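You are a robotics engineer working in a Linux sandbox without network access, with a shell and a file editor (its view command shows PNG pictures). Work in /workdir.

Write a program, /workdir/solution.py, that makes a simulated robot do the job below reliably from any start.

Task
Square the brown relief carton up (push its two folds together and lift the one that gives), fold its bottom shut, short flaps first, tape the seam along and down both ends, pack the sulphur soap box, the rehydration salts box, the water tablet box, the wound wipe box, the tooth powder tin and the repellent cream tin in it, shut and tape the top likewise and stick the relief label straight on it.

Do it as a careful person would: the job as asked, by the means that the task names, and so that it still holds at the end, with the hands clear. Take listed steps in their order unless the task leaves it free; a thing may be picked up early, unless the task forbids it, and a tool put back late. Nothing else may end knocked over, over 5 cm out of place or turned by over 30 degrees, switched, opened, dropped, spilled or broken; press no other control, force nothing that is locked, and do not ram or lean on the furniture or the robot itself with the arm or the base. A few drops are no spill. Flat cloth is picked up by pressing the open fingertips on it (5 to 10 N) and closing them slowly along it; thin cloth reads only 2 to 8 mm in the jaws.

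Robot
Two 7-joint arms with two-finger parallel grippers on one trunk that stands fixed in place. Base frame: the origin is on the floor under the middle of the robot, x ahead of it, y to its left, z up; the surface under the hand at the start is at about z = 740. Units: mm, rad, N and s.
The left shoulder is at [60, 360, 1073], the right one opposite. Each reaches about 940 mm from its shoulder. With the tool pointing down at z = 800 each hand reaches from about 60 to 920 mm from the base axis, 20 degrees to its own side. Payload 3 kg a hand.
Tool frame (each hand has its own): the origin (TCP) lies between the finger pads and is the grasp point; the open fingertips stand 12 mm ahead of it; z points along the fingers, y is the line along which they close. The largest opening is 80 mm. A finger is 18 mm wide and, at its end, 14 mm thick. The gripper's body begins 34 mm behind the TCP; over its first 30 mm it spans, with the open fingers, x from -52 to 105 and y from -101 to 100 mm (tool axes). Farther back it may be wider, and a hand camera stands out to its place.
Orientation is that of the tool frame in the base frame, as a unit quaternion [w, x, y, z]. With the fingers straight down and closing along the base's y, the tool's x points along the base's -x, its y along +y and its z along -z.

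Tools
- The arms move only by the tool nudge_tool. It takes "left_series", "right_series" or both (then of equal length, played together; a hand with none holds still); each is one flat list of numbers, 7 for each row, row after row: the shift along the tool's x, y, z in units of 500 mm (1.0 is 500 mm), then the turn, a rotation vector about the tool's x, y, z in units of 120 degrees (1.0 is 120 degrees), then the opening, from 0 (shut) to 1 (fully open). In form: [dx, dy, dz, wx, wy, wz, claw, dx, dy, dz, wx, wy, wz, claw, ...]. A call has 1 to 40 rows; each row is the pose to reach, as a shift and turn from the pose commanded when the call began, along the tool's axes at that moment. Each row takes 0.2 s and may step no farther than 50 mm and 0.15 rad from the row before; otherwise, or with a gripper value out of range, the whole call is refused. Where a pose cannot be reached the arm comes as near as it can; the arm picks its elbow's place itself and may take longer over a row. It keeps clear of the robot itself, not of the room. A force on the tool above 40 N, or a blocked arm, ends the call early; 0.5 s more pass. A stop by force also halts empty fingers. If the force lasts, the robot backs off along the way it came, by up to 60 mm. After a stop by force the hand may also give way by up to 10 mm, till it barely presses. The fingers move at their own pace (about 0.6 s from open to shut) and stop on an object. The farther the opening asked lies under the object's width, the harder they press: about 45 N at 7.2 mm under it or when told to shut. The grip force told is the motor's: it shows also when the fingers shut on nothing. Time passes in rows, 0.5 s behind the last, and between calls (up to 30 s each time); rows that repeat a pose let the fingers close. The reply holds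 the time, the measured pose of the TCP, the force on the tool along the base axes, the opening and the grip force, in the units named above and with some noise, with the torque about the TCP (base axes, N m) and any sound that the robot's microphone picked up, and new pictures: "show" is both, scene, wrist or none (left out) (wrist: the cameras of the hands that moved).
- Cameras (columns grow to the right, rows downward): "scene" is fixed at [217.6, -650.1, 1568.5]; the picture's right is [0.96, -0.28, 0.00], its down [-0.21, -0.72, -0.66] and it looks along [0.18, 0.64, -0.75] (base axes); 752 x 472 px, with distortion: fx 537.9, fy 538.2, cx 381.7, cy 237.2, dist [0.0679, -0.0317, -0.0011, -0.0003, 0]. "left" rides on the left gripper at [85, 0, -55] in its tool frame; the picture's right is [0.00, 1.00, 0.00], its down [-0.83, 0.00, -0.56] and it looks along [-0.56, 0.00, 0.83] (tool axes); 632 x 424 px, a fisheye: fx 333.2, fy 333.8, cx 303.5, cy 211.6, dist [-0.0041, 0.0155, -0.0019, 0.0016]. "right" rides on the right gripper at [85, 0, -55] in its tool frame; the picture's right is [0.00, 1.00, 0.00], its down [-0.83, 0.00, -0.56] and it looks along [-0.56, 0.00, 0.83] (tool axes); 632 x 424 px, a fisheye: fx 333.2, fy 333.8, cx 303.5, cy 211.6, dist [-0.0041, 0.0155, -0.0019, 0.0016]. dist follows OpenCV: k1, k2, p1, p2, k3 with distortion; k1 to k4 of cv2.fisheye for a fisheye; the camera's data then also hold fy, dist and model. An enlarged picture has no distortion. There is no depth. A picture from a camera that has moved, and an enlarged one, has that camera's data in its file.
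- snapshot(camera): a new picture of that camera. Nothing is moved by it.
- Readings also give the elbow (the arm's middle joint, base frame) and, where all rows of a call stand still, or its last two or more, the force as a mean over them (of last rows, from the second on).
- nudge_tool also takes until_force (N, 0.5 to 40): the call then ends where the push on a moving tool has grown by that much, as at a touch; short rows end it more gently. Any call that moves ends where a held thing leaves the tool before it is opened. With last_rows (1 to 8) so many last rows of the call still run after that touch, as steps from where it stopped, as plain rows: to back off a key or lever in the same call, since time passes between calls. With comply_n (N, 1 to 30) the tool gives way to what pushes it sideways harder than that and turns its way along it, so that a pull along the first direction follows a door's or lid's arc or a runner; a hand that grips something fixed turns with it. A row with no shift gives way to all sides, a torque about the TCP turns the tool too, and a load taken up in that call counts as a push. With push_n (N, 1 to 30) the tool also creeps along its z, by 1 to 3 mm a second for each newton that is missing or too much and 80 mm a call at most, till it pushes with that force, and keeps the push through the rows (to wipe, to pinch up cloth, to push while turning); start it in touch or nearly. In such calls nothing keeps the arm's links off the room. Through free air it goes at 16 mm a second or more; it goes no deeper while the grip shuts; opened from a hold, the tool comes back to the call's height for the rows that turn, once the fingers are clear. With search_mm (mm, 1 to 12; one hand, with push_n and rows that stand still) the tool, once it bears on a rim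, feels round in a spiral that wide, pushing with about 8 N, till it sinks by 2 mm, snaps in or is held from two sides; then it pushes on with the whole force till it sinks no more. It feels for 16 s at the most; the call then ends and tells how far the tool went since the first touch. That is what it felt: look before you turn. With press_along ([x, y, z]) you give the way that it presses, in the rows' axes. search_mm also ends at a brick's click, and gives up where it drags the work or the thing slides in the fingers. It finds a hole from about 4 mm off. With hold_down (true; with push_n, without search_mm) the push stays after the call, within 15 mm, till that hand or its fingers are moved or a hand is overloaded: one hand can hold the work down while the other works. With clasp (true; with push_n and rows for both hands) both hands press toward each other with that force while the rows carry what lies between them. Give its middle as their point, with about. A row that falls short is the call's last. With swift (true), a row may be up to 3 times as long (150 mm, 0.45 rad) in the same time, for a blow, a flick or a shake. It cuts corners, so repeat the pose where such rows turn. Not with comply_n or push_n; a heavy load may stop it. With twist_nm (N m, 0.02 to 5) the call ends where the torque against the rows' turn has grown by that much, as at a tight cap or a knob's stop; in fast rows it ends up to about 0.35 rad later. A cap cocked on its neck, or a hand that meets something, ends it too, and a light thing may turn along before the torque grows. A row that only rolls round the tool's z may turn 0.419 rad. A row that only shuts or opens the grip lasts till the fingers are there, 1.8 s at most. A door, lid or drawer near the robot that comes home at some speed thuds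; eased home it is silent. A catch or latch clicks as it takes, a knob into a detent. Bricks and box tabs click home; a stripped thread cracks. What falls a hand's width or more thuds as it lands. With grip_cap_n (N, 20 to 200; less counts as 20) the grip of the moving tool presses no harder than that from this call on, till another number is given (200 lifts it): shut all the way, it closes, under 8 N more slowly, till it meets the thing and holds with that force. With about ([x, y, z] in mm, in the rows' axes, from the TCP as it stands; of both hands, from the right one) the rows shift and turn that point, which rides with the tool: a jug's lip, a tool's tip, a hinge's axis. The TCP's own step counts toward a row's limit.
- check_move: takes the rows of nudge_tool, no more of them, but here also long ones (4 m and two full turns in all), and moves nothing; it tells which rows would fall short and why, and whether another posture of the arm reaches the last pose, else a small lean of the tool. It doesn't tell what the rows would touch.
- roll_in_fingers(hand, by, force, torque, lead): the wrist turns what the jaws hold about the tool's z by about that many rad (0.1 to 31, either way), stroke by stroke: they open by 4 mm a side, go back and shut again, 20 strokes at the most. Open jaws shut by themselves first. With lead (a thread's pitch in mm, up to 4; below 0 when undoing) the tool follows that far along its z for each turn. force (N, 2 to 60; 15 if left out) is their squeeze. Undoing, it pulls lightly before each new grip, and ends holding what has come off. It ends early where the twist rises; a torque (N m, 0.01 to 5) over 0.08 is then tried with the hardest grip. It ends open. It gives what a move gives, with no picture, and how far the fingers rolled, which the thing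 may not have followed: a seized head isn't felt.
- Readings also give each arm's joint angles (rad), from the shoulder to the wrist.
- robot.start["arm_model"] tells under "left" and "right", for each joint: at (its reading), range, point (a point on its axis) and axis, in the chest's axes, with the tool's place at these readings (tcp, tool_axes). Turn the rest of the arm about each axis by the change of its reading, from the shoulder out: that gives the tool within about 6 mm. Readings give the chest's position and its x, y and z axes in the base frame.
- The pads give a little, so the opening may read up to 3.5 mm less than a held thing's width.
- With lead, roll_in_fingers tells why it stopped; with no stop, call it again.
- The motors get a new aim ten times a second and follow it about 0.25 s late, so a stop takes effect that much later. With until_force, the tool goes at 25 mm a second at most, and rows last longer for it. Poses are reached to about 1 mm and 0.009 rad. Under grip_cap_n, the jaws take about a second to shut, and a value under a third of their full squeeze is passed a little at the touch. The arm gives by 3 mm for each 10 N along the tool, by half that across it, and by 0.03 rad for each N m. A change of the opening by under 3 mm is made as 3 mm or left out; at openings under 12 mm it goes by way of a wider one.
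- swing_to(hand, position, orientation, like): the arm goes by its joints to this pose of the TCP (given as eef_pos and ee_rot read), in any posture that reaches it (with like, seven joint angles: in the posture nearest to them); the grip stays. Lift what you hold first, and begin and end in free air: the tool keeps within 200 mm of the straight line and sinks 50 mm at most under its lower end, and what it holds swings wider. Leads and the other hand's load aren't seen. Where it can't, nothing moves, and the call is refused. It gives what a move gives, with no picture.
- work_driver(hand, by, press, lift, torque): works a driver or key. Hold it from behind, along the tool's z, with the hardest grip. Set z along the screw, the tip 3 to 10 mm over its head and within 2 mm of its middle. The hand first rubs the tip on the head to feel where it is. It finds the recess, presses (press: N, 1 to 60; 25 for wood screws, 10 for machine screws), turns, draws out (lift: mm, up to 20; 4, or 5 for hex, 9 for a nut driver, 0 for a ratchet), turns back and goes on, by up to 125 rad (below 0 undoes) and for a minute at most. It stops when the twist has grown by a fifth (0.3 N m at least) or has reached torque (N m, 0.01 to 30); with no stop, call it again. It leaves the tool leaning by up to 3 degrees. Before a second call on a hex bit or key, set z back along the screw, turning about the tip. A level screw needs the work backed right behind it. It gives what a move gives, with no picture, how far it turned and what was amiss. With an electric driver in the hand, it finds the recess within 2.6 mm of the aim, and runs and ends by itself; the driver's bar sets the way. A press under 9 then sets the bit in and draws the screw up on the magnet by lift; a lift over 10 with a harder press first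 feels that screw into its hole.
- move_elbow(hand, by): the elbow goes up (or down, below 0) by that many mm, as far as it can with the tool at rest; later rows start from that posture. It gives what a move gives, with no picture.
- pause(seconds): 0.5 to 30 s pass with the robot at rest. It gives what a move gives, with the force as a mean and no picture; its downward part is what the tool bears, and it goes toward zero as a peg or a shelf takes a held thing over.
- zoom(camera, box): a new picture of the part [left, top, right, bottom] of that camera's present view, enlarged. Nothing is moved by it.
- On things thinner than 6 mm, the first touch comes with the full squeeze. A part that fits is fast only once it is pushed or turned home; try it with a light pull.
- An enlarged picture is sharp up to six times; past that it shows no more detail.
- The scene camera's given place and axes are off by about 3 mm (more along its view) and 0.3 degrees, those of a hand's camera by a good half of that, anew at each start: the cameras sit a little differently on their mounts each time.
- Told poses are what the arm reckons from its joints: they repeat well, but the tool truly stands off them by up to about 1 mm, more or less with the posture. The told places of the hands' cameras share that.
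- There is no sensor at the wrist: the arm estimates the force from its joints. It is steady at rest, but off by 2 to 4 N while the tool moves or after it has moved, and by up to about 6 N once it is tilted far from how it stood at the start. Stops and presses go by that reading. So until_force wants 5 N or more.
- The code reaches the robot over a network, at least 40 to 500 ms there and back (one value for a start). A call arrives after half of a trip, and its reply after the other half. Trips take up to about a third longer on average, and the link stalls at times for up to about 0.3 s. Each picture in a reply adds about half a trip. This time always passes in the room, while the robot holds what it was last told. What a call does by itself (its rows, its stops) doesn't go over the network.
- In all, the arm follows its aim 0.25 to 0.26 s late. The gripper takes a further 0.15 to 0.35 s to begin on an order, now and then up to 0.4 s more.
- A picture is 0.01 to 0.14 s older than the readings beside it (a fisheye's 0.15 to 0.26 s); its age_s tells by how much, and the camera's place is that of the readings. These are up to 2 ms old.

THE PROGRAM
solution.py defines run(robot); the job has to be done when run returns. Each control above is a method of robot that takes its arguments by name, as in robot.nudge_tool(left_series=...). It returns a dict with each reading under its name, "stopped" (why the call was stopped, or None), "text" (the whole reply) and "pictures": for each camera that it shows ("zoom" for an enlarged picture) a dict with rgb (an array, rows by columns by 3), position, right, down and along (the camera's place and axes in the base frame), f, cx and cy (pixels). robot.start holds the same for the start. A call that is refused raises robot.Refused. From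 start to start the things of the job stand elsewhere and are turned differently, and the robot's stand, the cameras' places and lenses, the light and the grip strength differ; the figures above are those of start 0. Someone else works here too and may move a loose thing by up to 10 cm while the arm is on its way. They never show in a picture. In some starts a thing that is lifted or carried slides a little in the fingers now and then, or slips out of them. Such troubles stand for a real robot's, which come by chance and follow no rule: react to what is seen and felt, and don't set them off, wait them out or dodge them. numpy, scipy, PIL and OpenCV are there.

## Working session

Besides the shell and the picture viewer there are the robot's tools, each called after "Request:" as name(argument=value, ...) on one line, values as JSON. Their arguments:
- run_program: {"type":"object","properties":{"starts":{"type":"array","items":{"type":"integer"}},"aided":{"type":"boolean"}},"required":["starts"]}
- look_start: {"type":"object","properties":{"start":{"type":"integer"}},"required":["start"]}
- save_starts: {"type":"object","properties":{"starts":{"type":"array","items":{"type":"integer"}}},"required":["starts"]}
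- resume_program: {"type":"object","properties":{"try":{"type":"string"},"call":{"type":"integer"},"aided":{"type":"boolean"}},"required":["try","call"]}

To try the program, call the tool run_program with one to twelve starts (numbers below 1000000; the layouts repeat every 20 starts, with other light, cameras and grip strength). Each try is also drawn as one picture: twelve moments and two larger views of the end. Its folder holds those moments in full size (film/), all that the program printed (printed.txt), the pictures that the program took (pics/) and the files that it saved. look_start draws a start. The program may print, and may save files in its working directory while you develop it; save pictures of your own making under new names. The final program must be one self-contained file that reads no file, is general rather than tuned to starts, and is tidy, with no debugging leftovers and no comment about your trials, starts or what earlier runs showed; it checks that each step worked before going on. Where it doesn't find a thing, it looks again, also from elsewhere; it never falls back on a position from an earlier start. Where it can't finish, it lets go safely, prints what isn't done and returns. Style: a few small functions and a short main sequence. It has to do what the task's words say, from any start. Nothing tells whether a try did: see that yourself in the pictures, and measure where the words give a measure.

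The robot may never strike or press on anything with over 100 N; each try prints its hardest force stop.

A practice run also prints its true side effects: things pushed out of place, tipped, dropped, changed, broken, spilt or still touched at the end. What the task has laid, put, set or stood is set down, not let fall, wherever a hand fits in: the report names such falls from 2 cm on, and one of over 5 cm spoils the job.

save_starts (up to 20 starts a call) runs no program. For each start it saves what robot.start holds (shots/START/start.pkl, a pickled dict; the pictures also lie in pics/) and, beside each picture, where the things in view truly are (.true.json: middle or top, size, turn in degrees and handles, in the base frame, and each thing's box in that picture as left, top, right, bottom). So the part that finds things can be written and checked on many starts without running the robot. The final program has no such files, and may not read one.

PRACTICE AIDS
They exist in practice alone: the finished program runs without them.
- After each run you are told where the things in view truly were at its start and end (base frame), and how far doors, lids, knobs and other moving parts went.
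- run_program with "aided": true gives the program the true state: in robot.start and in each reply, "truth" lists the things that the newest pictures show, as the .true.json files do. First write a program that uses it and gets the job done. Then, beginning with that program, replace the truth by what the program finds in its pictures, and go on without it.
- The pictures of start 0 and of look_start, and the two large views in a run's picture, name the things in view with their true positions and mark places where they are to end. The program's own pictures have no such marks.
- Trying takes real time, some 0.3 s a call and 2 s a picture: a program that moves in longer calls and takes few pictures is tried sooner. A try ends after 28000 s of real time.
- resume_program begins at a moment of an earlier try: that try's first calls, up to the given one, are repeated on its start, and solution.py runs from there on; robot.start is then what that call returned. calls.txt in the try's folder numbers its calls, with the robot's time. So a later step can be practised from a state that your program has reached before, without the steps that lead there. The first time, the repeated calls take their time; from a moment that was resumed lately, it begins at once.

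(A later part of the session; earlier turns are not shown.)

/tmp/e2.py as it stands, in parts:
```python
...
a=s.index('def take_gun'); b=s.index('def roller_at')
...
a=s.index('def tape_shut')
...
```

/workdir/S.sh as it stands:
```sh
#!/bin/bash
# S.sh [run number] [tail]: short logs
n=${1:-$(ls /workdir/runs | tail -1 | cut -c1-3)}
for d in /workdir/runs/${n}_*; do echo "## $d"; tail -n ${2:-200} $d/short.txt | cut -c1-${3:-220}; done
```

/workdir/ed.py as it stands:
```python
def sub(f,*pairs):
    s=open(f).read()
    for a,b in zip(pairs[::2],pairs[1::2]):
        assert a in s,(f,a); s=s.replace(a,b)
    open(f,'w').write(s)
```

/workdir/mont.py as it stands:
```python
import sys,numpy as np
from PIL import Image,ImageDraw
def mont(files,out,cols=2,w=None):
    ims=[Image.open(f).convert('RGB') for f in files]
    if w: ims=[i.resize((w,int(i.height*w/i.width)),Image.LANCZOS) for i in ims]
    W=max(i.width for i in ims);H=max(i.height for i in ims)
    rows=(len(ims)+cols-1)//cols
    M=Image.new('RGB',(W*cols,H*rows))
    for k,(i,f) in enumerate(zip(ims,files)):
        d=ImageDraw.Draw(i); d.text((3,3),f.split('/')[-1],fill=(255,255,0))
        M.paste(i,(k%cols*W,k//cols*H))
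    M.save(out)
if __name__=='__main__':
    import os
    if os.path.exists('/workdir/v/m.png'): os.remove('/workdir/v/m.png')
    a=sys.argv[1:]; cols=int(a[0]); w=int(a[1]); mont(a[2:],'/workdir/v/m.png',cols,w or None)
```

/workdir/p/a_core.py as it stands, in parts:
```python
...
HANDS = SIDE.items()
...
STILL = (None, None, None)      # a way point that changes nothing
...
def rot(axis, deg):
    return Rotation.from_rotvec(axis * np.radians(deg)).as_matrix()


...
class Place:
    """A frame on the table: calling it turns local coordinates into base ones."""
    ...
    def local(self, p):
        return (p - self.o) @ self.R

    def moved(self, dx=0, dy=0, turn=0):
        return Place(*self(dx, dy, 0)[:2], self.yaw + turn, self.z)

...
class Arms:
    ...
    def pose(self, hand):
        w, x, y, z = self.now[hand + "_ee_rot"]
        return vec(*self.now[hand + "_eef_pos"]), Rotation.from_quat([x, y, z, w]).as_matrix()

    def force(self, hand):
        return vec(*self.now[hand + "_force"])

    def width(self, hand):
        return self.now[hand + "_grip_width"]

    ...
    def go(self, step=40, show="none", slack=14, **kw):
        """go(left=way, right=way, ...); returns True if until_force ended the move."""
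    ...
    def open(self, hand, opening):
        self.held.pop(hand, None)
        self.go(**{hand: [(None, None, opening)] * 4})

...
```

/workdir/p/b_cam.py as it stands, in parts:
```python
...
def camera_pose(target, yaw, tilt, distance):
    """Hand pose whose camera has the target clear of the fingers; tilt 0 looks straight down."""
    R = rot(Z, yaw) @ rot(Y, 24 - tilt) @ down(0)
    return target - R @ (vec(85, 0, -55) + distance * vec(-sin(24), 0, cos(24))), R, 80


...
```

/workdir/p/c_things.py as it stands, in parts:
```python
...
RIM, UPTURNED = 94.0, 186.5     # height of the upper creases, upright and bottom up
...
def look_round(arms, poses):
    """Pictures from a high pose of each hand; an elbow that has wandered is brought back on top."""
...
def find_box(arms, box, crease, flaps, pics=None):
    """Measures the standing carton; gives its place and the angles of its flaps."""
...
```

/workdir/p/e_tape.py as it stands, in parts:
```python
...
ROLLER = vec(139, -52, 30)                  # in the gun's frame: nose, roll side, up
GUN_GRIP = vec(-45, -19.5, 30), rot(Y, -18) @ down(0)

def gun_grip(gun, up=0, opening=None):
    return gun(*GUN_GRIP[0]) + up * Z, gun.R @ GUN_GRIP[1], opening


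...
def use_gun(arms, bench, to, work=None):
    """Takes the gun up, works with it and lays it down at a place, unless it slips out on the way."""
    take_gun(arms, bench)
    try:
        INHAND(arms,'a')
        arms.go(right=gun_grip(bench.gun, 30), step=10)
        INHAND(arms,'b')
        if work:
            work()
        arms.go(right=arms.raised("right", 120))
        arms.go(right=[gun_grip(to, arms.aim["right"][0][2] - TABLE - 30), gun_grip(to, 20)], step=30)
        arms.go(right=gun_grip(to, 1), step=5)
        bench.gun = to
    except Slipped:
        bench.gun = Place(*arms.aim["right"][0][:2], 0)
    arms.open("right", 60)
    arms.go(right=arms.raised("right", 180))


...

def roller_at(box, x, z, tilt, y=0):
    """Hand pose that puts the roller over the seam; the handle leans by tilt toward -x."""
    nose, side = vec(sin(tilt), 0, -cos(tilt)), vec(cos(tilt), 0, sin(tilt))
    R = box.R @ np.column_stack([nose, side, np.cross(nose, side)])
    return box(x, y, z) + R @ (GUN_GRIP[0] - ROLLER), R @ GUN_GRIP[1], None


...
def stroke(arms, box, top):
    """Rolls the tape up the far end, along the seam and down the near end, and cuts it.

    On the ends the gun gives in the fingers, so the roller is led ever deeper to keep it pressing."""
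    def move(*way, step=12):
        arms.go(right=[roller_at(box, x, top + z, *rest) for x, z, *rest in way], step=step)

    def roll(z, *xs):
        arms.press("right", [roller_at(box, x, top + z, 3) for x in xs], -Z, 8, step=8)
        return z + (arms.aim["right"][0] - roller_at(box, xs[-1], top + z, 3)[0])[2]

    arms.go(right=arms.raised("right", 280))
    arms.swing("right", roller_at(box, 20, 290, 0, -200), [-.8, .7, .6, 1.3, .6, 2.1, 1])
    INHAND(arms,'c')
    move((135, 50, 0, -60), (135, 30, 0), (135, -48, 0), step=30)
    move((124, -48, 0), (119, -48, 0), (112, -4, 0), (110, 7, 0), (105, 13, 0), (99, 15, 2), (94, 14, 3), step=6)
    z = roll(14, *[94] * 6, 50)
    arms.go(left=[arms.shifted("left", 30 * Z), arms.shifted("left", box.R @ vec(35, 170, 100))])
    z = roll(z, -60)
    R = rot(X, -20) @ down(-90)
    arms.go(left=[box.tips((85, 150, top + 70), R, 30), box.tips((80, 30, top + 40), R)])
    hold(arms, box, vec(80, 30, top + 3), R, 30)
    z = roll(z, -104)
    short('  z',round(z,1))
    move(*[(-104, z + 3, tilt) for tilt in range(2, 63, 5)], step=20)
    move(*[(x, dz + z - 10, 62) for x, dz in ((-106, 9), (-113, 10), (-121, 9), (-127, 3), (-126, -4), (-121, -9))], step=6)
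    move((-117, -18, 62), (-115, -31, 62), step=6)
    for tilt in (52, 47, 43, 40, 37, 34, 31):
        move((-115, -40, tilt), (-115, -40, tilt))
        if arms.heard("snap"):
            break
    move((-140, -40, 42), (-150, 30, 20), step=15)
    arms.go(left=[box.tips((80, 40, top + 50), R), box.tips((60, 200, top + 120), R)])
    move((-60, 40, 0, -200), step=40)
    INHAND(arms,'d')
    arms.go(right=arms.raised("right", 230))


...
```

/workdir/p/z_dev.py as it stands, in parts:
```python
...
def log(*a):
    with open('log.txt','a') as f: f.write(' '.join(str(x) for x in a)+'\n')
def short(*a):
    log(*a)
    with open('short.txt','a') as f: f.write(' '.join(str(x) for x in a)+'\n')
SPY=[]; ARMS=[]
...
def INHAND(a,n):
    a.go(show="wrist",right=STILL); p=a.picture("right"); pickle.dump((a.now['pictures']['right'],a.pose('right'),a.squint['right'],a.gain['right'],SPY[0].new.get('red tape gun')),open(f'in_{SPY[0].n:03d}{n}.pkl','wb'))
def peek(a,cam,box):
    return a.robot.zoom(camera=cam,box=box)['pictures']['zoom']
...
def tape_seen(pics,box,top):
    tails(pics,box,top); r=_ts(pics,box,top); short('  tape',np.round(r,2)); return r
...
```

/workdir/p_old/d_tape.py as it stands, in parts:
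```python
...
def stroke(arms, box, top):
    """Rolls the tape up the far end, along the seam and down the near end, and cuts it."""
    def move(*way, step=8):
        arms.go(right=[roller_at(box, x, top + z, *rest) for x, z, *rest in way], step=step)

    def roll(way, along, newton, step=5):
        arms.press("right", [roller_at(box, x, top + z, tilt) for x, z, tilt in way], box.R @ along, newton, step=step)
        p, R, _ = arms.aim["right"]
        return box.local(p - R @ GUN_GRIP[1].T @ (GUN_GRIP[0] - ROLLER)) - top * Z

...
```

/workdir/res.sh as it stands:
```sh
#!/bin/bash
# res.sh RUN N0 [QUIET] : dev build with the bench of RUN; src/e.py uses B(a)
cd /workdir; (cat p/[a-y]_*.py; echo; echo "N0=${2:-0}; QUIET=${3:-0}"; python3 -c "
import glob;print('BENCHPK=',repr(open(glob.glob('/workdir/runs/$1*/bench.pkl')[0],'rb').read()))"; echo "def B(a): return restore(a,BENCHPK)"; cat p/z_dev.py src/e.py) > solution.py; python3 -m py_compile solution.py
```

View /workdir/v/m.png

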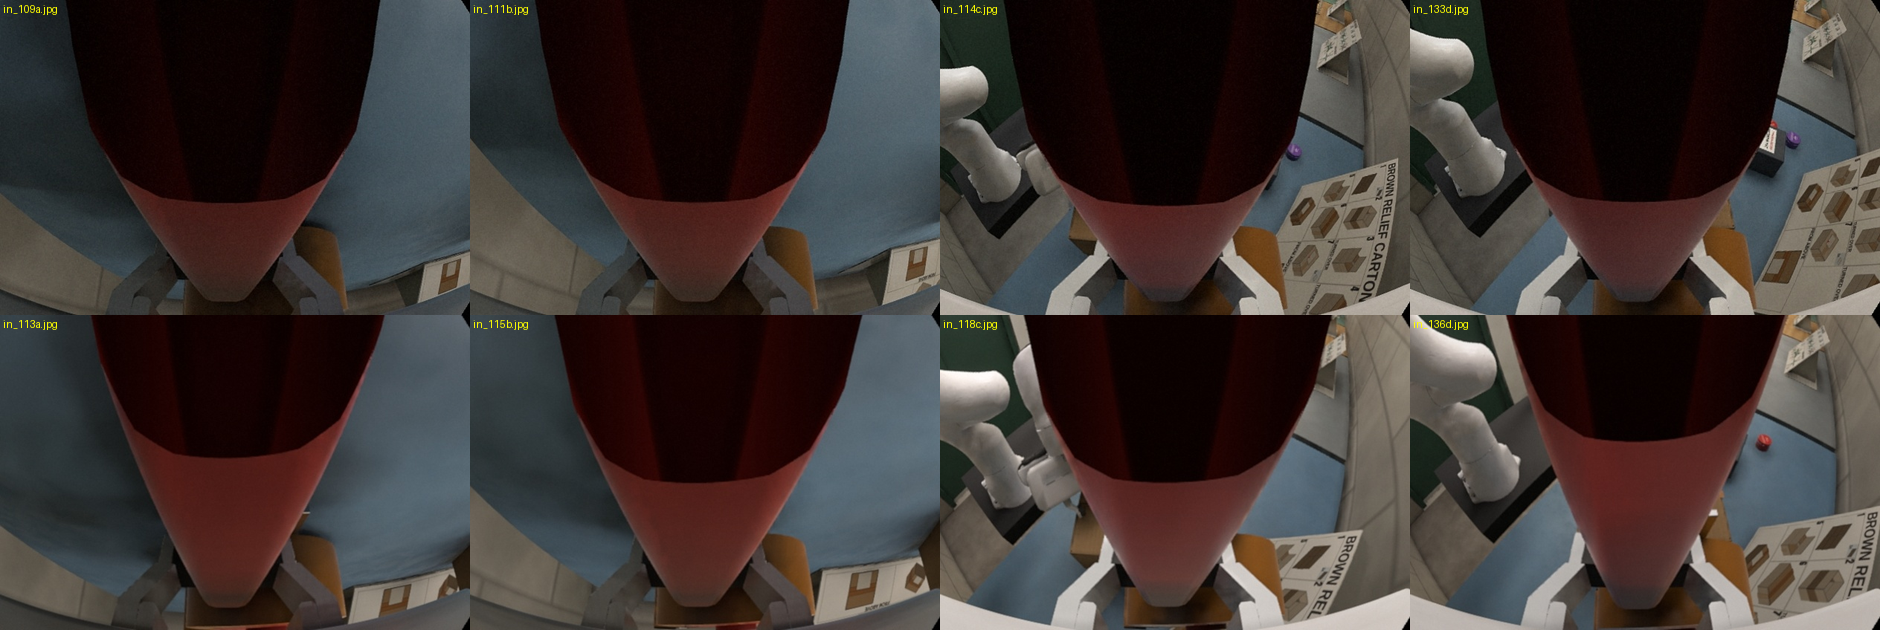

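```bash
cd /workdir && sed -n '/> flatten/,$p' runs/100_start8/log.txt | cut -c1-170 | grep -v TEXT | awk 'NR<14 || NR>24'; tail -n 7 runs/100_start3/log.txt | cut -c1-130; grep -h "  tape \[" runs/100_*/short.txt | tr '\n' ' '; python3 mont.py 1 1280 runs/100_start12/tape_*.jpg | head -2
```

```text
> flatten @108
109[321] l[216,-192,1149] F[2,1,0] q[0.9,-0.1,0.5,2.1,-0.5,1.0,1.3] r[476,-335,1123] F[1,-1,0] q[0.0,-0.2,0.1,2.1,-0.1,1.5,-3.4] 
110[323] l[229,-224,999] F[1,1,0] q[0.9,0.2,0.5,2.1,-0.8,0.8,1.7] r[451,-264,1032] F[2,-1,0] q[0.1,-0.2,0.2,2.4,-0.1,1.3,-3.5] 
111[325] r[452,-263,948] F[2,0,8] q[0.1,-0.1,0.2,2.4,-0.1,1.1,-3.4] 
112[327] l[325,-351,965] F[2,0,-2] q[1.0,0.7,0.3,1.5,-0.9,0.9,1.5] 
113[328] l[326,-352,948] F[1,1,4] q[1.0,0.7,0.3,1.5,-0.9,0.9,1.5] 
114[330] l[326,-353,943] F[2,2,14] q[1.0,0.7,0.3,1.5,-0.9,0.9,1.5] 
115[332] r[532,-354,1092] F[2,0,-1] q[0.0,-0.1,0.1,2.1,-0.2,1.4,-3.7] 
116[336] r[349,-273,1181] F[2,0,-2] q[-0.1,-1.0,0.4,2.6,0.0,1.3,-2.1] 
117[337] r[349,-273,1181] F[2,0,-1] q[-0.1,-1.0,0.4,2.6,0.0,1.3,-2.1] 
118[340] r[384,-539,1228] F[2,0,0] q[-0.2,-0.5,-0.3,2.2,0.1,1.6,-2.0] 
119[342] r[383,-539,1228] F[2,0,0] q[-0.2,-0.5,-0.3,2.2,0.1,1.6,-2.0] 
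  fit@119 carton (383,-317,37.3) [1, 90, 96, 106, 101] 0.83 | C[325,-238,881] y-144 t90 I[383,-316,921] fbf 90 kbf 90 kw 90 lbf 90 rbf 90 rw 90
127[356] r[375,-805,906] F[2,-1,0] q[-0.0,0.4,-1.0,2.3,1.0,0.7,-1.7] 
128[357] r[375,-804,906] F[2,-1,0] q[-0.0,0.4,-1.0,2.3,1.0,0.7,-1.7] 
  fit@128 gun (419,-785,0.2)  0.94 | [417,-787,769] y0 t0
129[359] r[375,-804,906] F[2,-1,0] q[-0.0,0.4,-1.0,2.3,1.0,0.7,-1.7] 
TROUBLE 129 a pose was out of reach ['tape_shut:977', 'use_gun:869', 'take_gun:859']
356[875] r[254,-362,924] F[-10,-8,11] w25.5 q[-0.8,0.1,0.1,2.7,0.6,1.7,-1.0] 
357[876] r[271,-350,940] F[-14,-9,16] w27.2 q[-0.8,0.0,0.2,2.7,0.6,1.7,-0.7] 
358[877] r[281,-343,951] F[-14,-9,19] w27.5 q[-0.8,-0.0,0.2,2.7,0.7,1.7,-0.6] 
359[878] r[291,-336,959] F[-12,-9,23] w27.5 q[-0.7,-0.0,0.2,2.7,0.7,1.7,-0.5] 
360[879] r[298,-332,965] F[-14,-10,27] w27.2 q[-0.7,-0.1,0.2,2.7,0.7,1.7,-0.5] 
361[880] r[304,-328,970] F[5,3,-4] w23.1 q[-0.7,-0.1,0.2,2.7,0.7,1.7,-0.4] in row 2 (right hand): the force on the tool passed its
TROUBLE 361 stopped in row 2 (right hand): the force on the tool passed its limit at 42 N (the readings are from after the stop); 
  tape [1. 1. 1.]   tape [1. 1. 1.]   tape [0. 1. 0.]   tape [0. 1. 0.]   tape [0.6 1.  0. ]   tape [0.7 1.  0. ]   tape [1. 1. 1.]   tape [1. 1. 1.]   tape [1. 1. 1.]   tape [1. 1. 1.]   tape [1. 1. 1.]   tape [0. 0. 0.] 
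```

View /workdir/v/m.png

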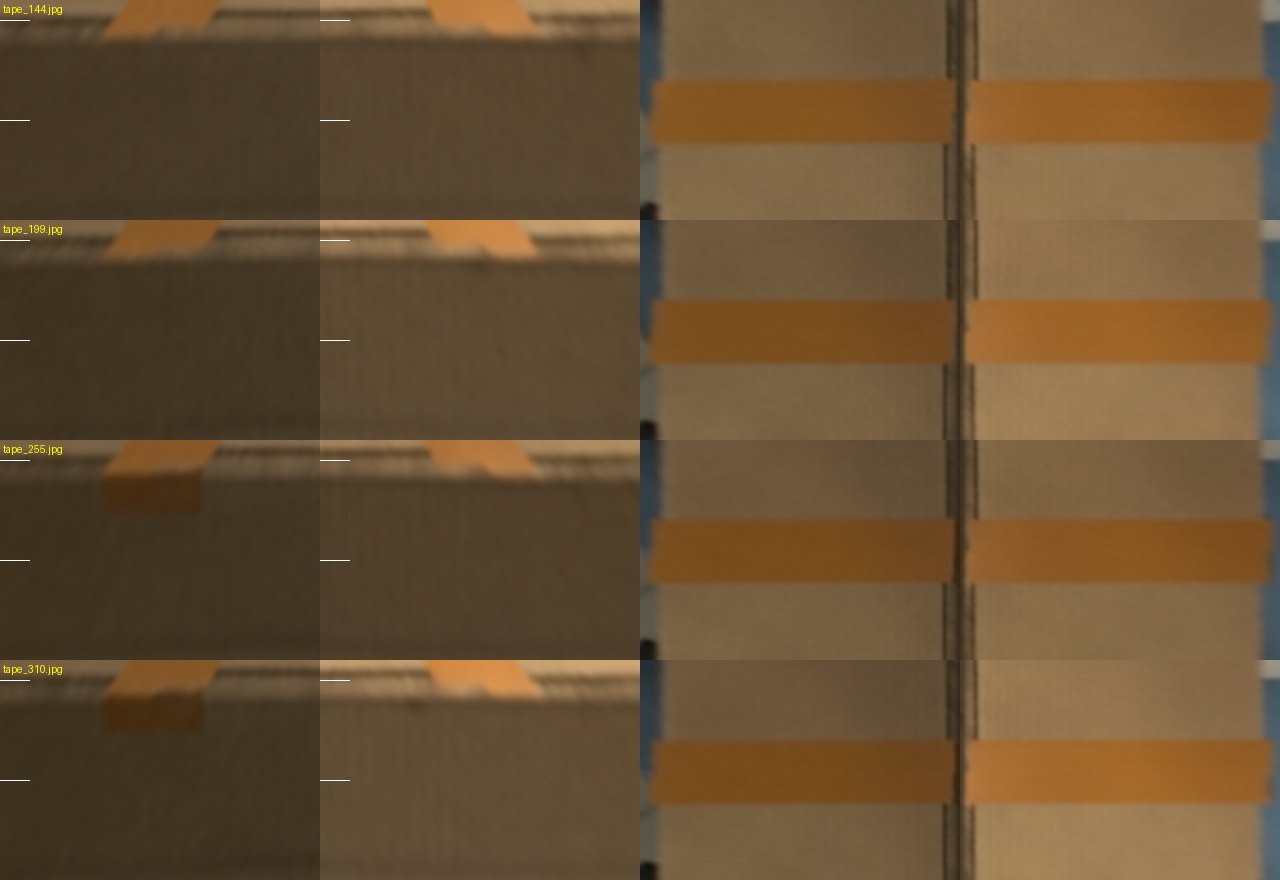

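```bash
cd /workdir && for s in 12 4 3; do echo == $s; awk '/> stroke/{n++} n==('$s'==3?2:1)' runs/100_start$s/log.txt | head -n 26 | sed -E 's/ q\[[^]]*\]//g' | grep -v " l\[" | cut -c1-100; done
```

```text
== 12
> stroke @115
116[317] r[374,-711,1021] F[-1,0,-5] w22.0 
117[321]S r[645,-384,1214] F[-1,0,-3] w22.0 
118[322] r[645,-384,1215] F[-1,1,-4] w22.0 
119[326] r[628,-154,1066] F[0,1,-4] w22.0 
120[331] r[587,-181,1130] F[0,1,-4] w22.0 
121[334] r[550,-205,1129] F[1,0,4] w22.0 
   121 TEXT ['heard: rip, rip']
123[339] r[459,-267,1129] F[0,1,4] w22.0 
   123 TEXT ['heard: rip, rip']
127[347] r[422,-291,1129] F[0,0,4] w22.0 
   127 TEXT ['heard: rip']
  z 12.4
128[350] r[280,-385,1061] F[-1,1,-3] w22.0 
129[353] r[265,-395,1039] F[-4,0,-3] w22.6 
130[355] r[270,-392,1014] F[-4,-1,-3] w23.6 
131[356] r[288,-379,1029] F[-2,0,-5] w23.6 
132[357] r[300,-372,1040] F[-2,-1,-5] w23.6 
   132 TEXT ['heard: snap']
133[360] r[338,-347,1144] F[-1,0,-6] w22.7 
135[364] r[579,-427,1152] F[0,1,-4] w22.0 
== 4
> stroke @111
112[314] r[479,-660,1019] F[1,-2,-3] w21.9 
113[318]S r[665,-332,1214] F[1,2,-5] w21.9 
114[319] r[665,-332,1214] F[2,1,-5] w21.9 
115[322] r[647,-102,1066] F[0,1,-4] w21.9 
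116[327] r[605,-130,1130] F[1,1,-3] w21.9 
   116 TEXT ['heard: rip, rip']
117[330] r[569,-154,1128] F[3,3,4] w21.9 
   117 TEXT ['heard: rip']
119[335] r[477,-217,1128] F[0,3,2] w21.9 
   119 TEXT ['heard: rip, rip']
123[344] r[441,-241,1128] F[0,2,3] w21.9 
   123 TEXT ['heard: rip']
  z 11.8
124[347] r[299,-335,1061] F[1,0,-2] w21.9 
125[350] r[284,-346,1039] F[-4,-2,-3] w21.9 
   125 TEXT ['heard: rip']
126[351] r[288,-343,1015] F[-6,-4,-2] w22.2 
   126 TEXT ['heard: rip']
127[353] r[307,-330,1029] F[-4,-2,-4] w22.2 
128[354] r[317,-323,1039] F[-4,-4,-2] w22.2 
129[355] r[326,-317,1047] F[-5,-2,-3] w22.2 
== 3
> stroke @341
342[837] r[373,-657,1019] F[0,0,-3] w22.1 
343[842]S r[629,-350,1214] F[6,2,-4] w21.8 
344[842] r[629,-350,1214] F[6,2,-4] w21.8 
345[846] r[614,-119,973] F[5,4,-4] w21.8 
346[850] r[572,-148,1037] F[6,4,-4] w22.1 
   346 TEXT ['heard: rip, rip']
347[853] r[536,-173,1035] F[5,4,4] w22.1 
   347 TEXT ['heard: rip, rip']
349[858] r[444,-234,1035] F[6,3,5] w21.8 
   349 TEXT ['heard: rip, rip']
353[866] r[407,-258,1035] F[6,5,4] w21.8 
   353 TEXT ['heard: rip']
  z 11.4
354[870] r[267,-353,966] F[6,3,-5] w21.8 
355[873] r[248,-365,949] F[-13,-9,15] w22.1 
356[875] r[254,-362,924] F[-10,-8,11] w25.5 
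357[876] r[271,-350,940] F[-14,-9,16] w27.2 
358[877] r[281,-343,951] F[-14,-9,19] w27.5 
359[878] r[291,-336,959] F[-12,-9,23] w27.5 
360[879] r[298,-332,965] F[-14,-10,27] w27.2 
361[880] r[304,-328,970] F[5,3,-4] w23.1 in row 2 (right hand): the force on the tool passed its lim
```

```bash
cd /workdir && grep -E "fit@10[0-9] carton|fit@9[0-9] carton" runs/100_start12/log.txt | cut -c1-120; cat > src/e.py <<'E'
def main(a):
    b=B(a); a.held={'right':22}
    box=Place(*BOX).moved(0,5); top=UPTURNED+3
    def move(*way, step=12):
        a.go(right=[roller_at(box, x, top + z, *rest) for x, z, *rest in way], step=step)
    def rep(*n):
        a.go(right=[STILL]*3); short('  ',*n,(a.force('right')@box.R).round(1),(np.array(a.now['right_torque'])@box.R).round(2),a.width('right'),a.now['right_grip_force'],box.local(a.pose('right')[0]).round(1))
    rep('start')
    for x in (126,122,118,114,110,106,102,98,94,90):
        move((x,-48,0),step=4); rep(x)
    for z in (-38,-28,-18):
        move((90,z,0),step=4); rep('z',z)
    move((135,-18,0),step=6); rep('back')
    INHAND(a,'x')
BOX=(489,-251,34)
E
./res.sh 100_start12 119 1
```

```text
  fit@90 carton (492,-252,34.1) [0, 54, 97, 54, 95] 0.94 | C[437,-172,881] y-146 t90 I[491,-252,921] fbf 52 kbf 52 kw 89
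  fit@101 carton (492,-252,34.1) [0, 94, 94, 93, 92] 0.83 | C[437,-173,881] y-146 t90 I[492,-253,921] fbf 90 kbf 90 kw 8
```

Request:
resume_program(try="100_start12", call=119)

```text
start 12: the program ran to its end; ended at 359 s after 30 calls; force stops 0; side effects: relief carton back bottom is still touched; relief carton front bottom is still touched; relief gun is still touched; picture: runs/101_start12/film.png
truly, at the start (base frame, mm): brown relief carton middle [436.0, -162.0, 742.0], turned -105.0 degrees; sulphur soap box middle [505.0, 200.0, 754.0], turned 8.0 degrees; brown relief carton inside top [398.0, -152.0, 838.0], turned -105.0 degrees; rehydration salts box middle [337.0, 177.0, 756.0], turned -81.0 degrees; water tablet box middle [254.0, 208.0, 752.0], turned 110.0 degrees; wound wipe box middle [309.0, 56.0, 755.0], turned -45.0 degrees; tooth powder tin middle [648.0, 189.0, 757.0], turned -63.0 degrees; repellent cream tin middle [421.0, 210.0, 754.0], turned -178.0 degrees; relief label middle [508.0, 59.0, 815.0], turned -88.0 degrees; carton leaflet middle [772.0, -321.0, 873.0], turned -101.0 degrees; brown relief carton left top flap middle [527.0, -170.0, 749.0], turned to 0.0 degrees (shut 90.0, open 0.0); brown relief carton front top flap middle [527.0, -186.0, 742.0], turned to 0.0 degrees (shut 90.0, open 0.0); label feeder middle [536.0, 60.0, 777.0], turned -88.0 degrees; brown relief carton back top flap middle [478.0, -369.0, 752.0], turned to 0.0 degrees (shut 90.0, open 0.0); brown relief carton left wall middle [440.0, -147.0, 749.0], turned to 2.0 degrees (shut 90.0, open 0.0); brown relief carton right top flap middle [471.0, -383.0, 745.0], turned to -0.0 degrees (shut 90.0, open 0.0)
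truly, at the end (base frame, mm): brown relief carton middle [437.0, -173.0, 881.0], turned -146.0 degrees; sulphur soap box middle [505.0, 200.0, 754.0], turned 8.0 degrees; brown relief carton inside top [491.0, -253.0, 921.0], turned -146.0 degrees; rehydration salts box middle [337.0, 177.0, 756.0], turned -81.0 degrees; tooth powder tin middle [648.0, 189.0, 757.0], turned -63.0 degrees; repellent cream tin middle [421.0, 210.0, 754.0], turned -178.0 degrees; relief label middle [508.0, 59.0, 815.0], turned -88.0 degrees; brown relief carton right bottom flap middle [439.0, -287.0, 923.0], turned to 90.0 degrees (shut 90.0, open 0.0); red tape gun middle [639.0, -143.0, 1047.0], turned 138.0 degrees; brown relief carton right wall middle [400.0, -315.0, 881.0], turned to 90.8 degrees (shut 90.0, open 0.0); brown relief carton front bottom flap middle [464.0, -213.0, 927.0], turned to 90.2 degrees (shut 90.0, open 0.0); brown relief carton back bottom flap middle [521.0, -292.0, 927.0], turned to 90.2 degrees (shut 90.0, open 0.0); brown relief carton left bottom flap middle [546.0, -217.0, 923.0], turned to 90.0 degrees (shut 90.0, open 0.0); brown relief carton back wall middle [548.0, -332.0, 881.0], turned to 89.2 degrees (shut 90.0, open 0.0); brown relief carton right top flap middle [400.0, -315.0, 791.0], turned to -0.0 degrees (shut 90.0, open 0.0); brown relief carton left wall middle [585.0, -189.0, 881.0], turned to 90.8 degrees (shut 90.0, open 0.0)
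truly, parts that move: brown relief carton left top flap turns from 90 (shut) to 0 (open) degrees: 0 at the start, 0 to 0 on the way, 0 at the end; brown relief carton front top flap turns from 90 (shut) to 0 (open) degrees: 0 at the start, 0 to 1.1 on the way, 1.1 at the end; brown relief carton back top flap turns from 90 (shut) to 0 (open) degrees: 0 at the start, 0 to 0.1 on the way, 0.1 at the end; brown relief carton left wall turns from 90 (shut) to 0 (open) degrees: 2 at the start, 2 to 135 on the way, 90.8 at the end; brown relief carton right top flap turns from 90 (shut) to 0 (open) degrees: -0 at the start, -0 to -0 on the way, -0 at the end; brown relief carton back wall turns from 90 (shut) to 0 (open) degrees: 178 at the start, 45 to 178 on the way, 89.2 at the end; brown relief carton right wall turns from 90 (shut) to 0 (open) degrees: 2 at the start, 2 to 135 on the way, 90.8 at the end; brown relief carton back bottom flap turns from 90 (shut) to 0 (open) degrees: 0 at the start, 0 to 90.2 on the way, 90.2 at the end
```

```bash
cd /workdir && ./S.sh 101
```

```text
## /workdir/runs/101_start12
   start [ 0.5  1.  -4.1] [-0.28  0.15  0.18] 22.0 20.9 [170.1  -2.3 326.4]
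   126 [ 2.6  1.2 -3.3] [-0.4  -0.25  0.09] 22.0 21.1 [ 1.591e+02 -1.000e-01  3.254e+02]
   122 [ 3.7  1.4 -4.4] [-0.38 -0.43  0.04] 22.1 21.6 [1.553e+02 1.000e-01 3.252e+02]
   118 [ 4.   2.  -4.1] [-0.23 -0.46  0.04] 22.4 21.3 [151.7   0.4 325.6]
   114 [ 3.9  0.5 -3.3] [-0.2  -0.56  0.  ] 22.8 20.9 [147.5   0.6 325. ]
   110 [ 4.6  1.1 -3.6] [-0.16 -0.53  0.01] 23.2 21.5 [ 1.438e+02 -2.000e-01  3.257e+02]
   106 [ 4.8  1.7 -3.7] [-0.17 -0.67 -0.1 ] 23.6 21.4 [1.396e+02 3.000e-01 3.253e+02]
   102 [ 4.6  1.7 -3.9] [ 0.02 -0.78 -0.14] 24.0 21.2 [ 1.358e+02 -2.000e-01  3.254e+02]
   98 [ 4.7  1.9 -4.4] [-0.14 -0.42 -0.09] 24.4 20.6 [131.6  -0.5 325.6]
   94 [ 4.4  1.2 -4.1] [-0.15 -0.68 -0.19] 25.0 21.0 [128.    0.4 325.4]
   90 [ 5.   1.7 -3.5] [-0.07 -0.64 -0.07] 25.3 20.7 [1.240e+02 2.000e-01 3.254e+02]
   141 TEXT ['heard: rip']
   z -38 [ 3.5  1.1 -4.8] [ 0.09 -0.49 -0.21] 25.4 21.5 [ 1.237e+02 -3.000e-01  3.350e+02]
   143 TEXT ['heard: rip']
   z -28 [ 4.   1.4 -5.1] [-0.13 -0.61 -0.15] 25.4 21.1 [123.8  -0.6 345.4]
   z -18 [ 4.5  2.2 -6.1] [ 0.05 -0.46  0.09] 25.4 21.0 [123.6  -0.4 355.1]
   back [ 0.7  0.4 -4.5] [-0.42  0.09  0.23] 22.0 20.8 [167.4  -0.6 355.1]
```

```bash
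cd /workdir && cat > /tmp/e3.py <<'E'
from ed import sub
sub('p/e_tape.py',
'''def roller_at(box, x, z, tilt, y=0):
    """Hand pose that puts the roller over the seam; the handle leans by tilt toward -x."""''',
'''def roller_at(box, x, z, tilt, wind=0, y=0):
    """Hand pose that puts the roller over the seam; the handle leans by tilt toward -x.

    The handle gives in the fingers, so the wrist is wound on to press the roller against an end wall."""''',
'R @ GUN_GRIP[1], None','R @ GUN_GRIP[1] @ rot(Z, wind), None',
'''and cuts it.

    On the ends the gun gives in the fingers, so the roller is led ever deeper to keep it pressing."""''','''and cuts it."""''',
'roller_at(box, 20, 290, 0, -200)','roller_at(box, 20, 290, 0, y=-200)',
'''    INHAND(arms,'c')
    move((135, 50, 0, -60), (135, 30, 0), (135, -48, 0), step=30)
    move((124, -48, 0), (119, -48, 0), (112, -4, 0), (110, 7, 0), (105, 13, 0), (99, 15, 2), (94, 14, 3), step=6)
''','''    move((138, 50, 0, 0, -60), (138, 30, 0), (138, -48, 0), step=30)
    move((124, -48, 0), (124, -48, 0, WIND), (124, -48, 0, WIND), (124, -12, 0, WIND), (124, -12, 0, WIND), step=6)
    REP(arms,box)
    move((126, -12, 0), (126, 2, 0), (120, 12, 0), (110, 17, 0), (99, 16, 2), (94, 14, 3), step=6)
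    REP(arms,box)
''',
'''    move(*[(x, dz + z - 10, 62) for x, dz in ((-106, 9), (-113, 10), (-121, 9), (-127, 3), (-126, -4), (-121, -9))], step=6)
    move((-117, -18, 62), (-115, -31, 62), step=6)
''','''    move((-106, z + 3, 62), (-124, z + 3, 62), (-136, 0, 62), (-136, -13, 62), (-124, -13, 62), step=6)
    REP(arms,box)
    move((-124, -13, 62, -WIND), (-124, -13, 62, -WIND), (-124, -48, 62, -WIND), (-124, -48, 62, -WIND), step=6)
    REP(arms,box)
    move((-117, -44, 62))
''',
'move((-60, 40, 0, -200), step=40)','move((-60, 40, 0, 0, -200), step=40)',
'''        move((-115, -40, tilt), (-115, -40, tilt))
''','''        move((-115, -40, tilt), (-115, -40, tilt))
        REP(arms,box)
''',
'GUN_GRIP =','WIND = 20\nGUN_GRIP =',
"        INHAND(arms,'a')\n","","        INHAND(arms,'b')\n","")
sub('p/z_dev.py','def peek(','''def REP(a,box): log('     rep',(a.force('right')@box.R).round(1),a.width('right'),a.now['right_grip_force'])
def peek(''')
E
python3 /tmp/e3.py; cat > src/e.py <<'E'
def main(a):
    b=B(a); a.held={'right':22}
    box=Place(*BOX); crease=UPTURNED
    stroke(a,box.moved(0,5),crease+3)
    a.go(right=[gun_grip(b.park,300),gun_grip(b.park,20),gun_grip(b.park,1)],step=25); a.open('right',60)
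    pics = look_round(a, {h: camera_pose(box(s * 90, 0, crease - 30), box.yaw - 50 - s * 88, 42, 400) for h, s in HANDS})
    box, _ = find_box(a, box, crease, (80, 90, 80, 90), pics)
    tape_seen(pics, box, crease + 3)
BOX=(492,-252,34.1)
E
./res.sh 100_start12 115 1
```

```text
(no output)
```

Request:
resume_program(try="100_start12", call=115, aided=true)

```text
start 12: the program ran to its end; ended at 357 s after 16 calls; force stops 1, the hardest at 48 N; side effects: relief gun is still touched; relief carton back bottom is still touched; picture: runs/102_start12/film.png
truly, at the start (base frame, mm): brown relief carton middle [436.0, -162.0, 742.0], turned -105.0 degrees; sulphur soap box middle [505.0, 200.0, 754.0], turned 8.0 degrees; brown relief carton inside top [398.0, -152.0, 838.0], turned -105.0 degrees; rehydration salts box middle [337.0, 177.0, 756.0], turned -81.0 degrees; water tablet box middle [254.0, 208.0, 752.0], turned 110.0 degrees; wound wipe box middle [309.0, 56.0, 755.0], turned -45.0 degrees; tooth powder tin middle [648.0, 189.0, 757.0], turned -63.0 degrees; repellent cream tin middle [421.0, 210.0, 754.0], turned -178.0 degrees; relief label middle [508.0, 59.0, 815.0], turned -88.0 degrees; carton leaflet middle [772.0, -321.0, 873.0], turned -101.0 degrees; brown relief carton left top flap middle [527.0, -170.0, 749.0], turned to 0.0 degrees (shut 90.0, open 0.0); brown relief carton front top flap middle [527.0, -186.0, 742.0], turned to 0.0 degrees (shut 90.0, open 0.0); label feeder middle [536.0, 60.0, 777.0], turned -88.0 degrees; brown relief carton back top flap middle [478.0, -369.0, 752.0], turned to 0.0 degrees (shut 90.0, open 0.0); brown relief carton left wall middle [440.0, -147.0, 749.0], turned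 to 2.0 degrees (shut 90.0, open 0.0); brown relief carton right top flap middle [471.0, -383.0, 745.0], turned to -0.0 degrees (shut 90.0, open 0.0)
truly, at the end (base frame, mm): brown relief carton middle [257.0, -338.0, 881.0], turned -152.0 degrees; sulphur soap box middle [505.0, 200.0, 754.0], turned 8.0 degrees; brown relief carton inside top [303.0, -423.0, 921.0], turned -152.0 degrees; rehydration salts box middle [337.0, 177.0, 756.0], turned -81.0 degrees; water tablet box middle [254.0, 208.0, 752.0], turned 110.0 degrees; wound wipe box middle [309.0, 56.0, 755.0], turned -45.0 degrees; tooth powder tin middle [648.0, 189.0, 757.0], turned -63.0 degrees; repellent cream tin middle [421.0, 210.0, 754.0], turned -178.0 degrees; relief label middle [508.0, 59.0, 815.0], turned -88.0 degrees; red tape gun middle [317.0, -366.0, 1020.0], turned 30.0 degrees; brown relief carton front bottom flap middle [280.0, -381.0, 927.0], turned to 90.1 degrees (shut 90.0, open 0.0); brown relief carton right bottom flap middle [248.0, -452.0, 923.0], turned to 90.2 degrees (shut 90.0, open 0.0); brown relief carton back bottom flap middle [328.0, -465.0, 927.0], turned to 90.3 degrees (shut 90.0, open 0.0); brown relief carton left bottom flap middle [360.0, -393.0, 923.0], turned to 90.6 degrees (shut 90.0, open 0.0); brown relief carton right wall middle [206.0, -476.0, 881.0], turned to 90.7 degrees (shut 90.0, open 0.0); brown relief carton back wall middle [351.0, -507.0, 881.0], turned to 89.3 degrees (shut 90.0, open 0.0)
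truly, parts that move: brown relief carton left top flap turns from 90 (shut) to 0 (open) degrees: 0 at the start, 0 to 0 on the way, 0 at the end; brown relief carton front top flap turns from 90 (shut) to 0 (open) degrees: 0 at the start, 0 to 1.1 on the way, 1.1 at the end; brown relief carton back top flap turns from 90 (shut) to 0 (open) degrees: 0 at the start, 0 to 0.1 on the way, 0.1 at the end; brown relief carton left wall turns from 90 (shut) to 0 (open) degrees: 2 at the start, 2 to 135 on the way, 90.7 at the end; brown relief carton right top flap turns from 90 (shut) to 0 (open) degrees: -0 at the start, -0 to -0 on the way, -0 at the end; brown relief carton back wall turns from 90 (shut) to 0 (open) degrees: 178 at the start, 45 to 178 on the way, 89.3 at the end; brown relief carton right wall turns from 90 (shut) to 0 (open) degrees: 2 at the start, 2 to 135 on the way, 90.7 at the end; brown relief carton back bottom flap turns from 90 (shut) to 0 (open) degrees: 0 at the start, 0 to 90.3 on the way, 90.3 at the end
```

```bash
cd /workdir && cut -c1-170 runs/102_start12/log.txt
```

```text
> stroke @115
116[317] r[374,-711,1019] F[-1,-1,-5] w22.0 
117[321]S r[645,-385,1214] F[-1,0,-4] w22.0 
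118[324] r[631,-151,1067] F[1,2,-3] w22.0 
119[328] r[621,-159,1103] F[4,4,-6] w28.9 
   119 TEXT ['heard: rip']
     rep [ 5.7  0.9 -6.5] 28.9 21.6
120[332] r[588,-181,1131] F[4,4,0] w23.8 
   120 TEXT ['heard: rip']
     rep [ 5.6  1.2 -0.3] 23.8 20.9
121[334] r[551,-204,1130] F[4,4,1] w28.6 
122[336] l[369,-126,1037] F[0,0,0] 
123[340] r[459,-267,1100] F[0,0,-4] w22.0 
   123 TEXT ['heard: snap']
124[342] l[536,-174,972] F[1,0,1] 
125[344] l[535,-174,940] F[1,0,0] 
126[346] l[535,-173,900] F[1,0,1] 
127[348] r[422,-292,1090] F[0,1,-3] w22.0 
  z -26.8
128[351] r[281,-386,1023] F[3,4,0] w22.3 
129[354] r[265,-397,1034] F[-2,1,-1] w22.4 
     rep [-1.3  2.  -0.8] 22.4 21.1
130[357] r[266,-399,1016] F[0,1,-4] w22.0 in row 10 (right hand): the force on the tool passed its limit at 48 N (the readings are from after the stop); the command
TROUBLE 130 stopped in row 10 (right hand): the force on the tool passed its limit at 48 N (the readings are from after the stop); the commanded pose is now the measured 
```

```bash
cd /workdir && cat > src/e.py <<'E'
def main(a):
    b=B(a); a.held={'right':22}
    box=Place(*BOX).moved(0,5); top=UPTURNED+3
    def move(*way, step=12):
        a.go(right=[roller_at(box, x, top + z, *rest) for x, z, *rest in way], step=step)
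    def rep(*n):
        short('  ',*n,(a.force('right')@box.R).round(1),a.width('right'))
    def where():
        a.robot.snapshot(camera='scene'); t=SPY[0].new.get('red tape gun'); p,R=a.pose('right')
        G=R@GUN_GRIP[1].T
        short('    gun',t and ((np.array(t['centre'])-p)@G+GUN_GRIP[0]).round(1),t and {k:t[k] for k in t if k not in('name','centre','box')})
    move((142,-48,0)); where()
    for w in (6,9,12,15,20):
        move((126,-48,0),(126,-48,0,w),(126,-48,0,w),(126,-12,0,w),(126,-12,0,w),step=6); rep(w); where()
        move((126,-12,0),(142,-12,0),(142,-48,0),step=6); rep('back'); where()
BOX=(492,-252,34.1)
E
./res.sh 100_start12 119 1
```

```text
(no output)
```

Request:
resume_program(try="100_start12", call=119, aided=true)

```text
start 12: the program ran to its end; ended at 359 s after 22 calls; force stops 0; side effects: relief carton back bottom is still touched; relief carton front bottom is still touched; relief gun is still touched; picture: runs/103_start12/film.png
truly, at the start (base frame, mm): brown relief carton middle [436.0, -162.0, 742.0], turned -105.0 degrees; sulphur soap box middle [505.0, 200.0, 754.0], turned 8.0 degrees; brown relief carton inside top [398.0, -152.0, 838.0], turned -105.0 degrees; rehydration salts box middle [337.0, 177.0, 756.0], turned -81.0 degrees; water tablet box middle [254.0, 208.0, 752.0], turned 110.0 degrees; wound wipe box middle [309.0, 56.0, 755.0], turned -45.0 degrees; tooth powder tin middle [648.0, 189.0, 757.0], turned -63.0 degrees; repellent cream tin middle [421.0, 210.0, 754.0], turned -178.0 degrees; relief label middle [508.0, 59.0, 815.0], turned -88.0 degrees; carton leaflet middle [772.0, -321.0, 873.0], turned -101.0 degrees; brown relief carton left top flap middle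 [527.0, -170.0, 749.0], turned to 0.0 degrees (shut 90.0, open 0.0); brown relief carton front top flap middle [527.0, -186.0, 742.0], turned to 0.0 degrees (shut 90.0, open 0.0); label feeder middle [536.0, 60.0, 777.0], turned -88.0 degrees; brown relief carton back top flap middle [478.0, -369.0, 752.0], turned to 0.0 degrees (shut 90.0, open 0.0); brown relief carton left wall middle [440.0, -147.0, 749.0], turned to 2.0 degrees (shut 90.0, open 0.0); brown relief carton right top flap middle [471.0, -383.0, 745.0], turned to -0.0 degrees (shut 90.0, open 0.0)
truly, at the end (base frame, mm): brown relief carton middle [437.0, -173.0, 881.0], turned -146.0 degrees; brown relief carton inside top [491.0, -253.0, 921.0], turned -146.0 degrees; relief label middle [508.0, 59.0, 815.0], turned -88.0 degrees; brown relief carton right bottom flap middle [439.0, -287.0, 923.0], turned to 90.0 degrees (shut 90.0, open 0.0); brown relief carton right wall middle [400.0, -315.0, 881.0], turned to 90.8 degrees (shut 90.0, open 0.0); brown relief carton front bottom flap middle [464.0, -213.0, 927.0], turned to 90.2 degrees (shut 90.0, open 0.0); brown relief carton back bottom flap middle [521.0, -292.0, 927.0], turned to 90.2 degrees (shut 90.0, open 0.0); red tape gun middle [650.0, -142.0, 998.0], turned 126.0 degrees; brown relief carton left bottom flap middle [546.0, -217.0, 923.0], turned to 90.0 degrees (shut 90.0, open 0.0); brown relief carton back wall middle [548.0, -332.0, 881.0], turned to 89.2 degrees (shut 90.0, open 0.0); brown relief carton right top flap middle [400.0, -315.0, 791.0], turned to -0.0 degrees (shut 90.0, open 0.0); brown relief carton left wall middle [585.0, -189.0, 881.0], turned to 90.8 degrees (shut 90.0, open 0.0); brown relief carton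 front top flap middle [438.0, -173.0, 788.0], turned to 0.8 degrees (shut 90.0, open 0.0); brown relief carton back top flap middle [547.0, -331.0, 788.0], turned to 1.2 degrees (shut 90.0, open 0.0); brown relief carton left top flap middle [585.0, -189.0, 792.0], turned to 0.0 degrees (shut 90.0, open 0.0); carton leaflet middle [772.0, -321.0, 873.0], turned -101.0 degrees
truly, parts that move: brown relief carton left top flap turns from 90 (shut) to 0 (open) degrees: 0 at the start, 0 to 0 on the way, 0 at the end; brown relief carton front top flap turns from 90 (shut) to 0 (open) degrees: 0 at the start, 0 to 0.9 on the way, 0.8 at the end; brown relief carton back top flap turns from 90 (shut) to 0 (open) degrees: 0 at the start, 0 to 1.3 on the way, 1.2 at the end; brown relief carton left wall turns from 90 (shut) to 0 (open) degrees: 2 at the start, 2 to 90.8 on the way, 90.8 at the end; brown relief carton right top flap turns from 90 (shut) to 0 (open) degrees: -0 at the start, -0 to -0 on the way, -0 at the end; brown relief carton right bottom flap turns from 90 (shut) to 0 (open) degrees: 90 at the start, 90 to 90 on the way, 90 at the end; brown relief carton right wall turns from 90 (shut) to 0 (open) degrees: 90.8 at the start, 90.8 to 90.8 on the way, 90.8 at the end; brown relief carton front bottom flap turns from 90 (shut) to 0 (open) degrees: 90.2 at the start, 90.2 to 90.2 on the way, 90.2 at the end
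```

```bash
cd /workdir && ./S.sh 103
```

```text
## /workdir/runs/103_start12
    gun [-0.3 -2.4 26.5] {'size': [307.0, 125.0, 58.0], 'yaw': 121.0, 'tilt': 92, 'foot_top_z': [867.0, 1175.0], 'handles': [[633.0, -149.0, 1114.0]]}
   6 [ 3.7  0.8 -3.5] 23.3
    gun [-1.1  1.3 26.6] {'size': [307.0, 125.0, 58.0], 'yaw': 133.0, 'tilt': 91, 'foot_top_z': [902.0, 1210.0], 'handles': [[621.0, -157.0, 1150.0]]}
   back [ 0.6  1.4 -3.4] 22.0
    gun [ 1.1 -2.5 27.7] {'size': [307.0, 125.0, 58.0], 'yaw': 129.0, 'tilt': 91, 'foot_top_z': [865.0, 1173.0], 'handles': [[633.0, -149.0, 1112.0]]}
   126 TEXT ['heard: rip']
   9 [ 4.7  0.3 -5.9] 24.4
    gun [ 0.1  3.3 27.8] {'size': [307.0, 125.0, 58.0], 'yaw': 149.0, 'tilt': 90, 'foot_top_z': [900.0, 1208.0], 'handles': [[621.0, -158.0, 1148.0]]}
   128 TEXT ['heard: snap']
   back [-0.3  2.2 -4.2] 22.0
    gun [ 3.8 -2.6 28.8] {'size': [307.0, 125.0, 58.0], 'yaw': 133.0, 'tilt': 91, 'foot_top_z': [862.0, 1170.0], 'handles': [[634.0, -149.0, 1109.0]]}
   130 TEXT ['heard: rip']
   12 [ 4.8  0.4 -3.8] 25.4
    gun [ 2.9  6.4 27.9] {'size': [307.0, 125.0, 58.0], 'yaw': 148.0, 'tilt': 90, 'foot_top_z': [897.0, 1204.0], 'handles': [[621.0, -158.0, 1144.0]]}
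   132 TEXT ['heard: snap']
   back [ 0.4  0.8 -3.2] 22.0
    gun [ 8.  -1.8 30.2] {'size': [307.0, 125.0, 58.0], 'yaw': 122.0, 'tilt': 91, 'foot_top_z': [858.0, 1166.0], 'handles': [[634.0, -150.0, 1106.0]]}
   134 TEXT ['heard: rip']
   15 [ 2.6  0.6 -4.2] 26.5
    gun [ 5.4  9.1 28.9] {'size': [307.0, 125.0, 58.0], 'yaw': -160.0, 'tilt': 90, 'foot_top_z': [892.0, 1199.0], 'handles': [[622.0, -159.0, 1139.0]]}
   136 TEXT ['heard: snap']
   back [ 1.2  1.9 -4.4] 22.0
    gun [13.7 -1.6 30.8] {'size': [307.0, 125.0, 58.0], 'yaw': 115.0, 'tilt': 91, 'foot_top_z': [853.0, 1161.0], 'handles': [[635.0, -151.0, 1101.0]]}
   138 TEXT ['heard: rip']
   20 [ 4.4  0.9 -6.1] 28.6
    gun [ 9.5 15.6 29.7] {'size': [307.0, 125.0, 58.0], 'yaw': 172.0, 'tilt': 90, 'foot_top_z': [885.0, 1193.0], 'handles': [[623.0, -160.0, 1132.0]]}
   140 TEXT ['heard: snap']
   back [ 1.   0.  -3.7] 22.0
    gun [21.4 -1.7 32. ] {'size': [307.0, 125.0, 58.0], 'yaw': 125.0, 'tilt': 91, 'foot_top_z': [845.0, 1153.0], 'handles': [[636.0, -153.0, 1093.0]]}
```

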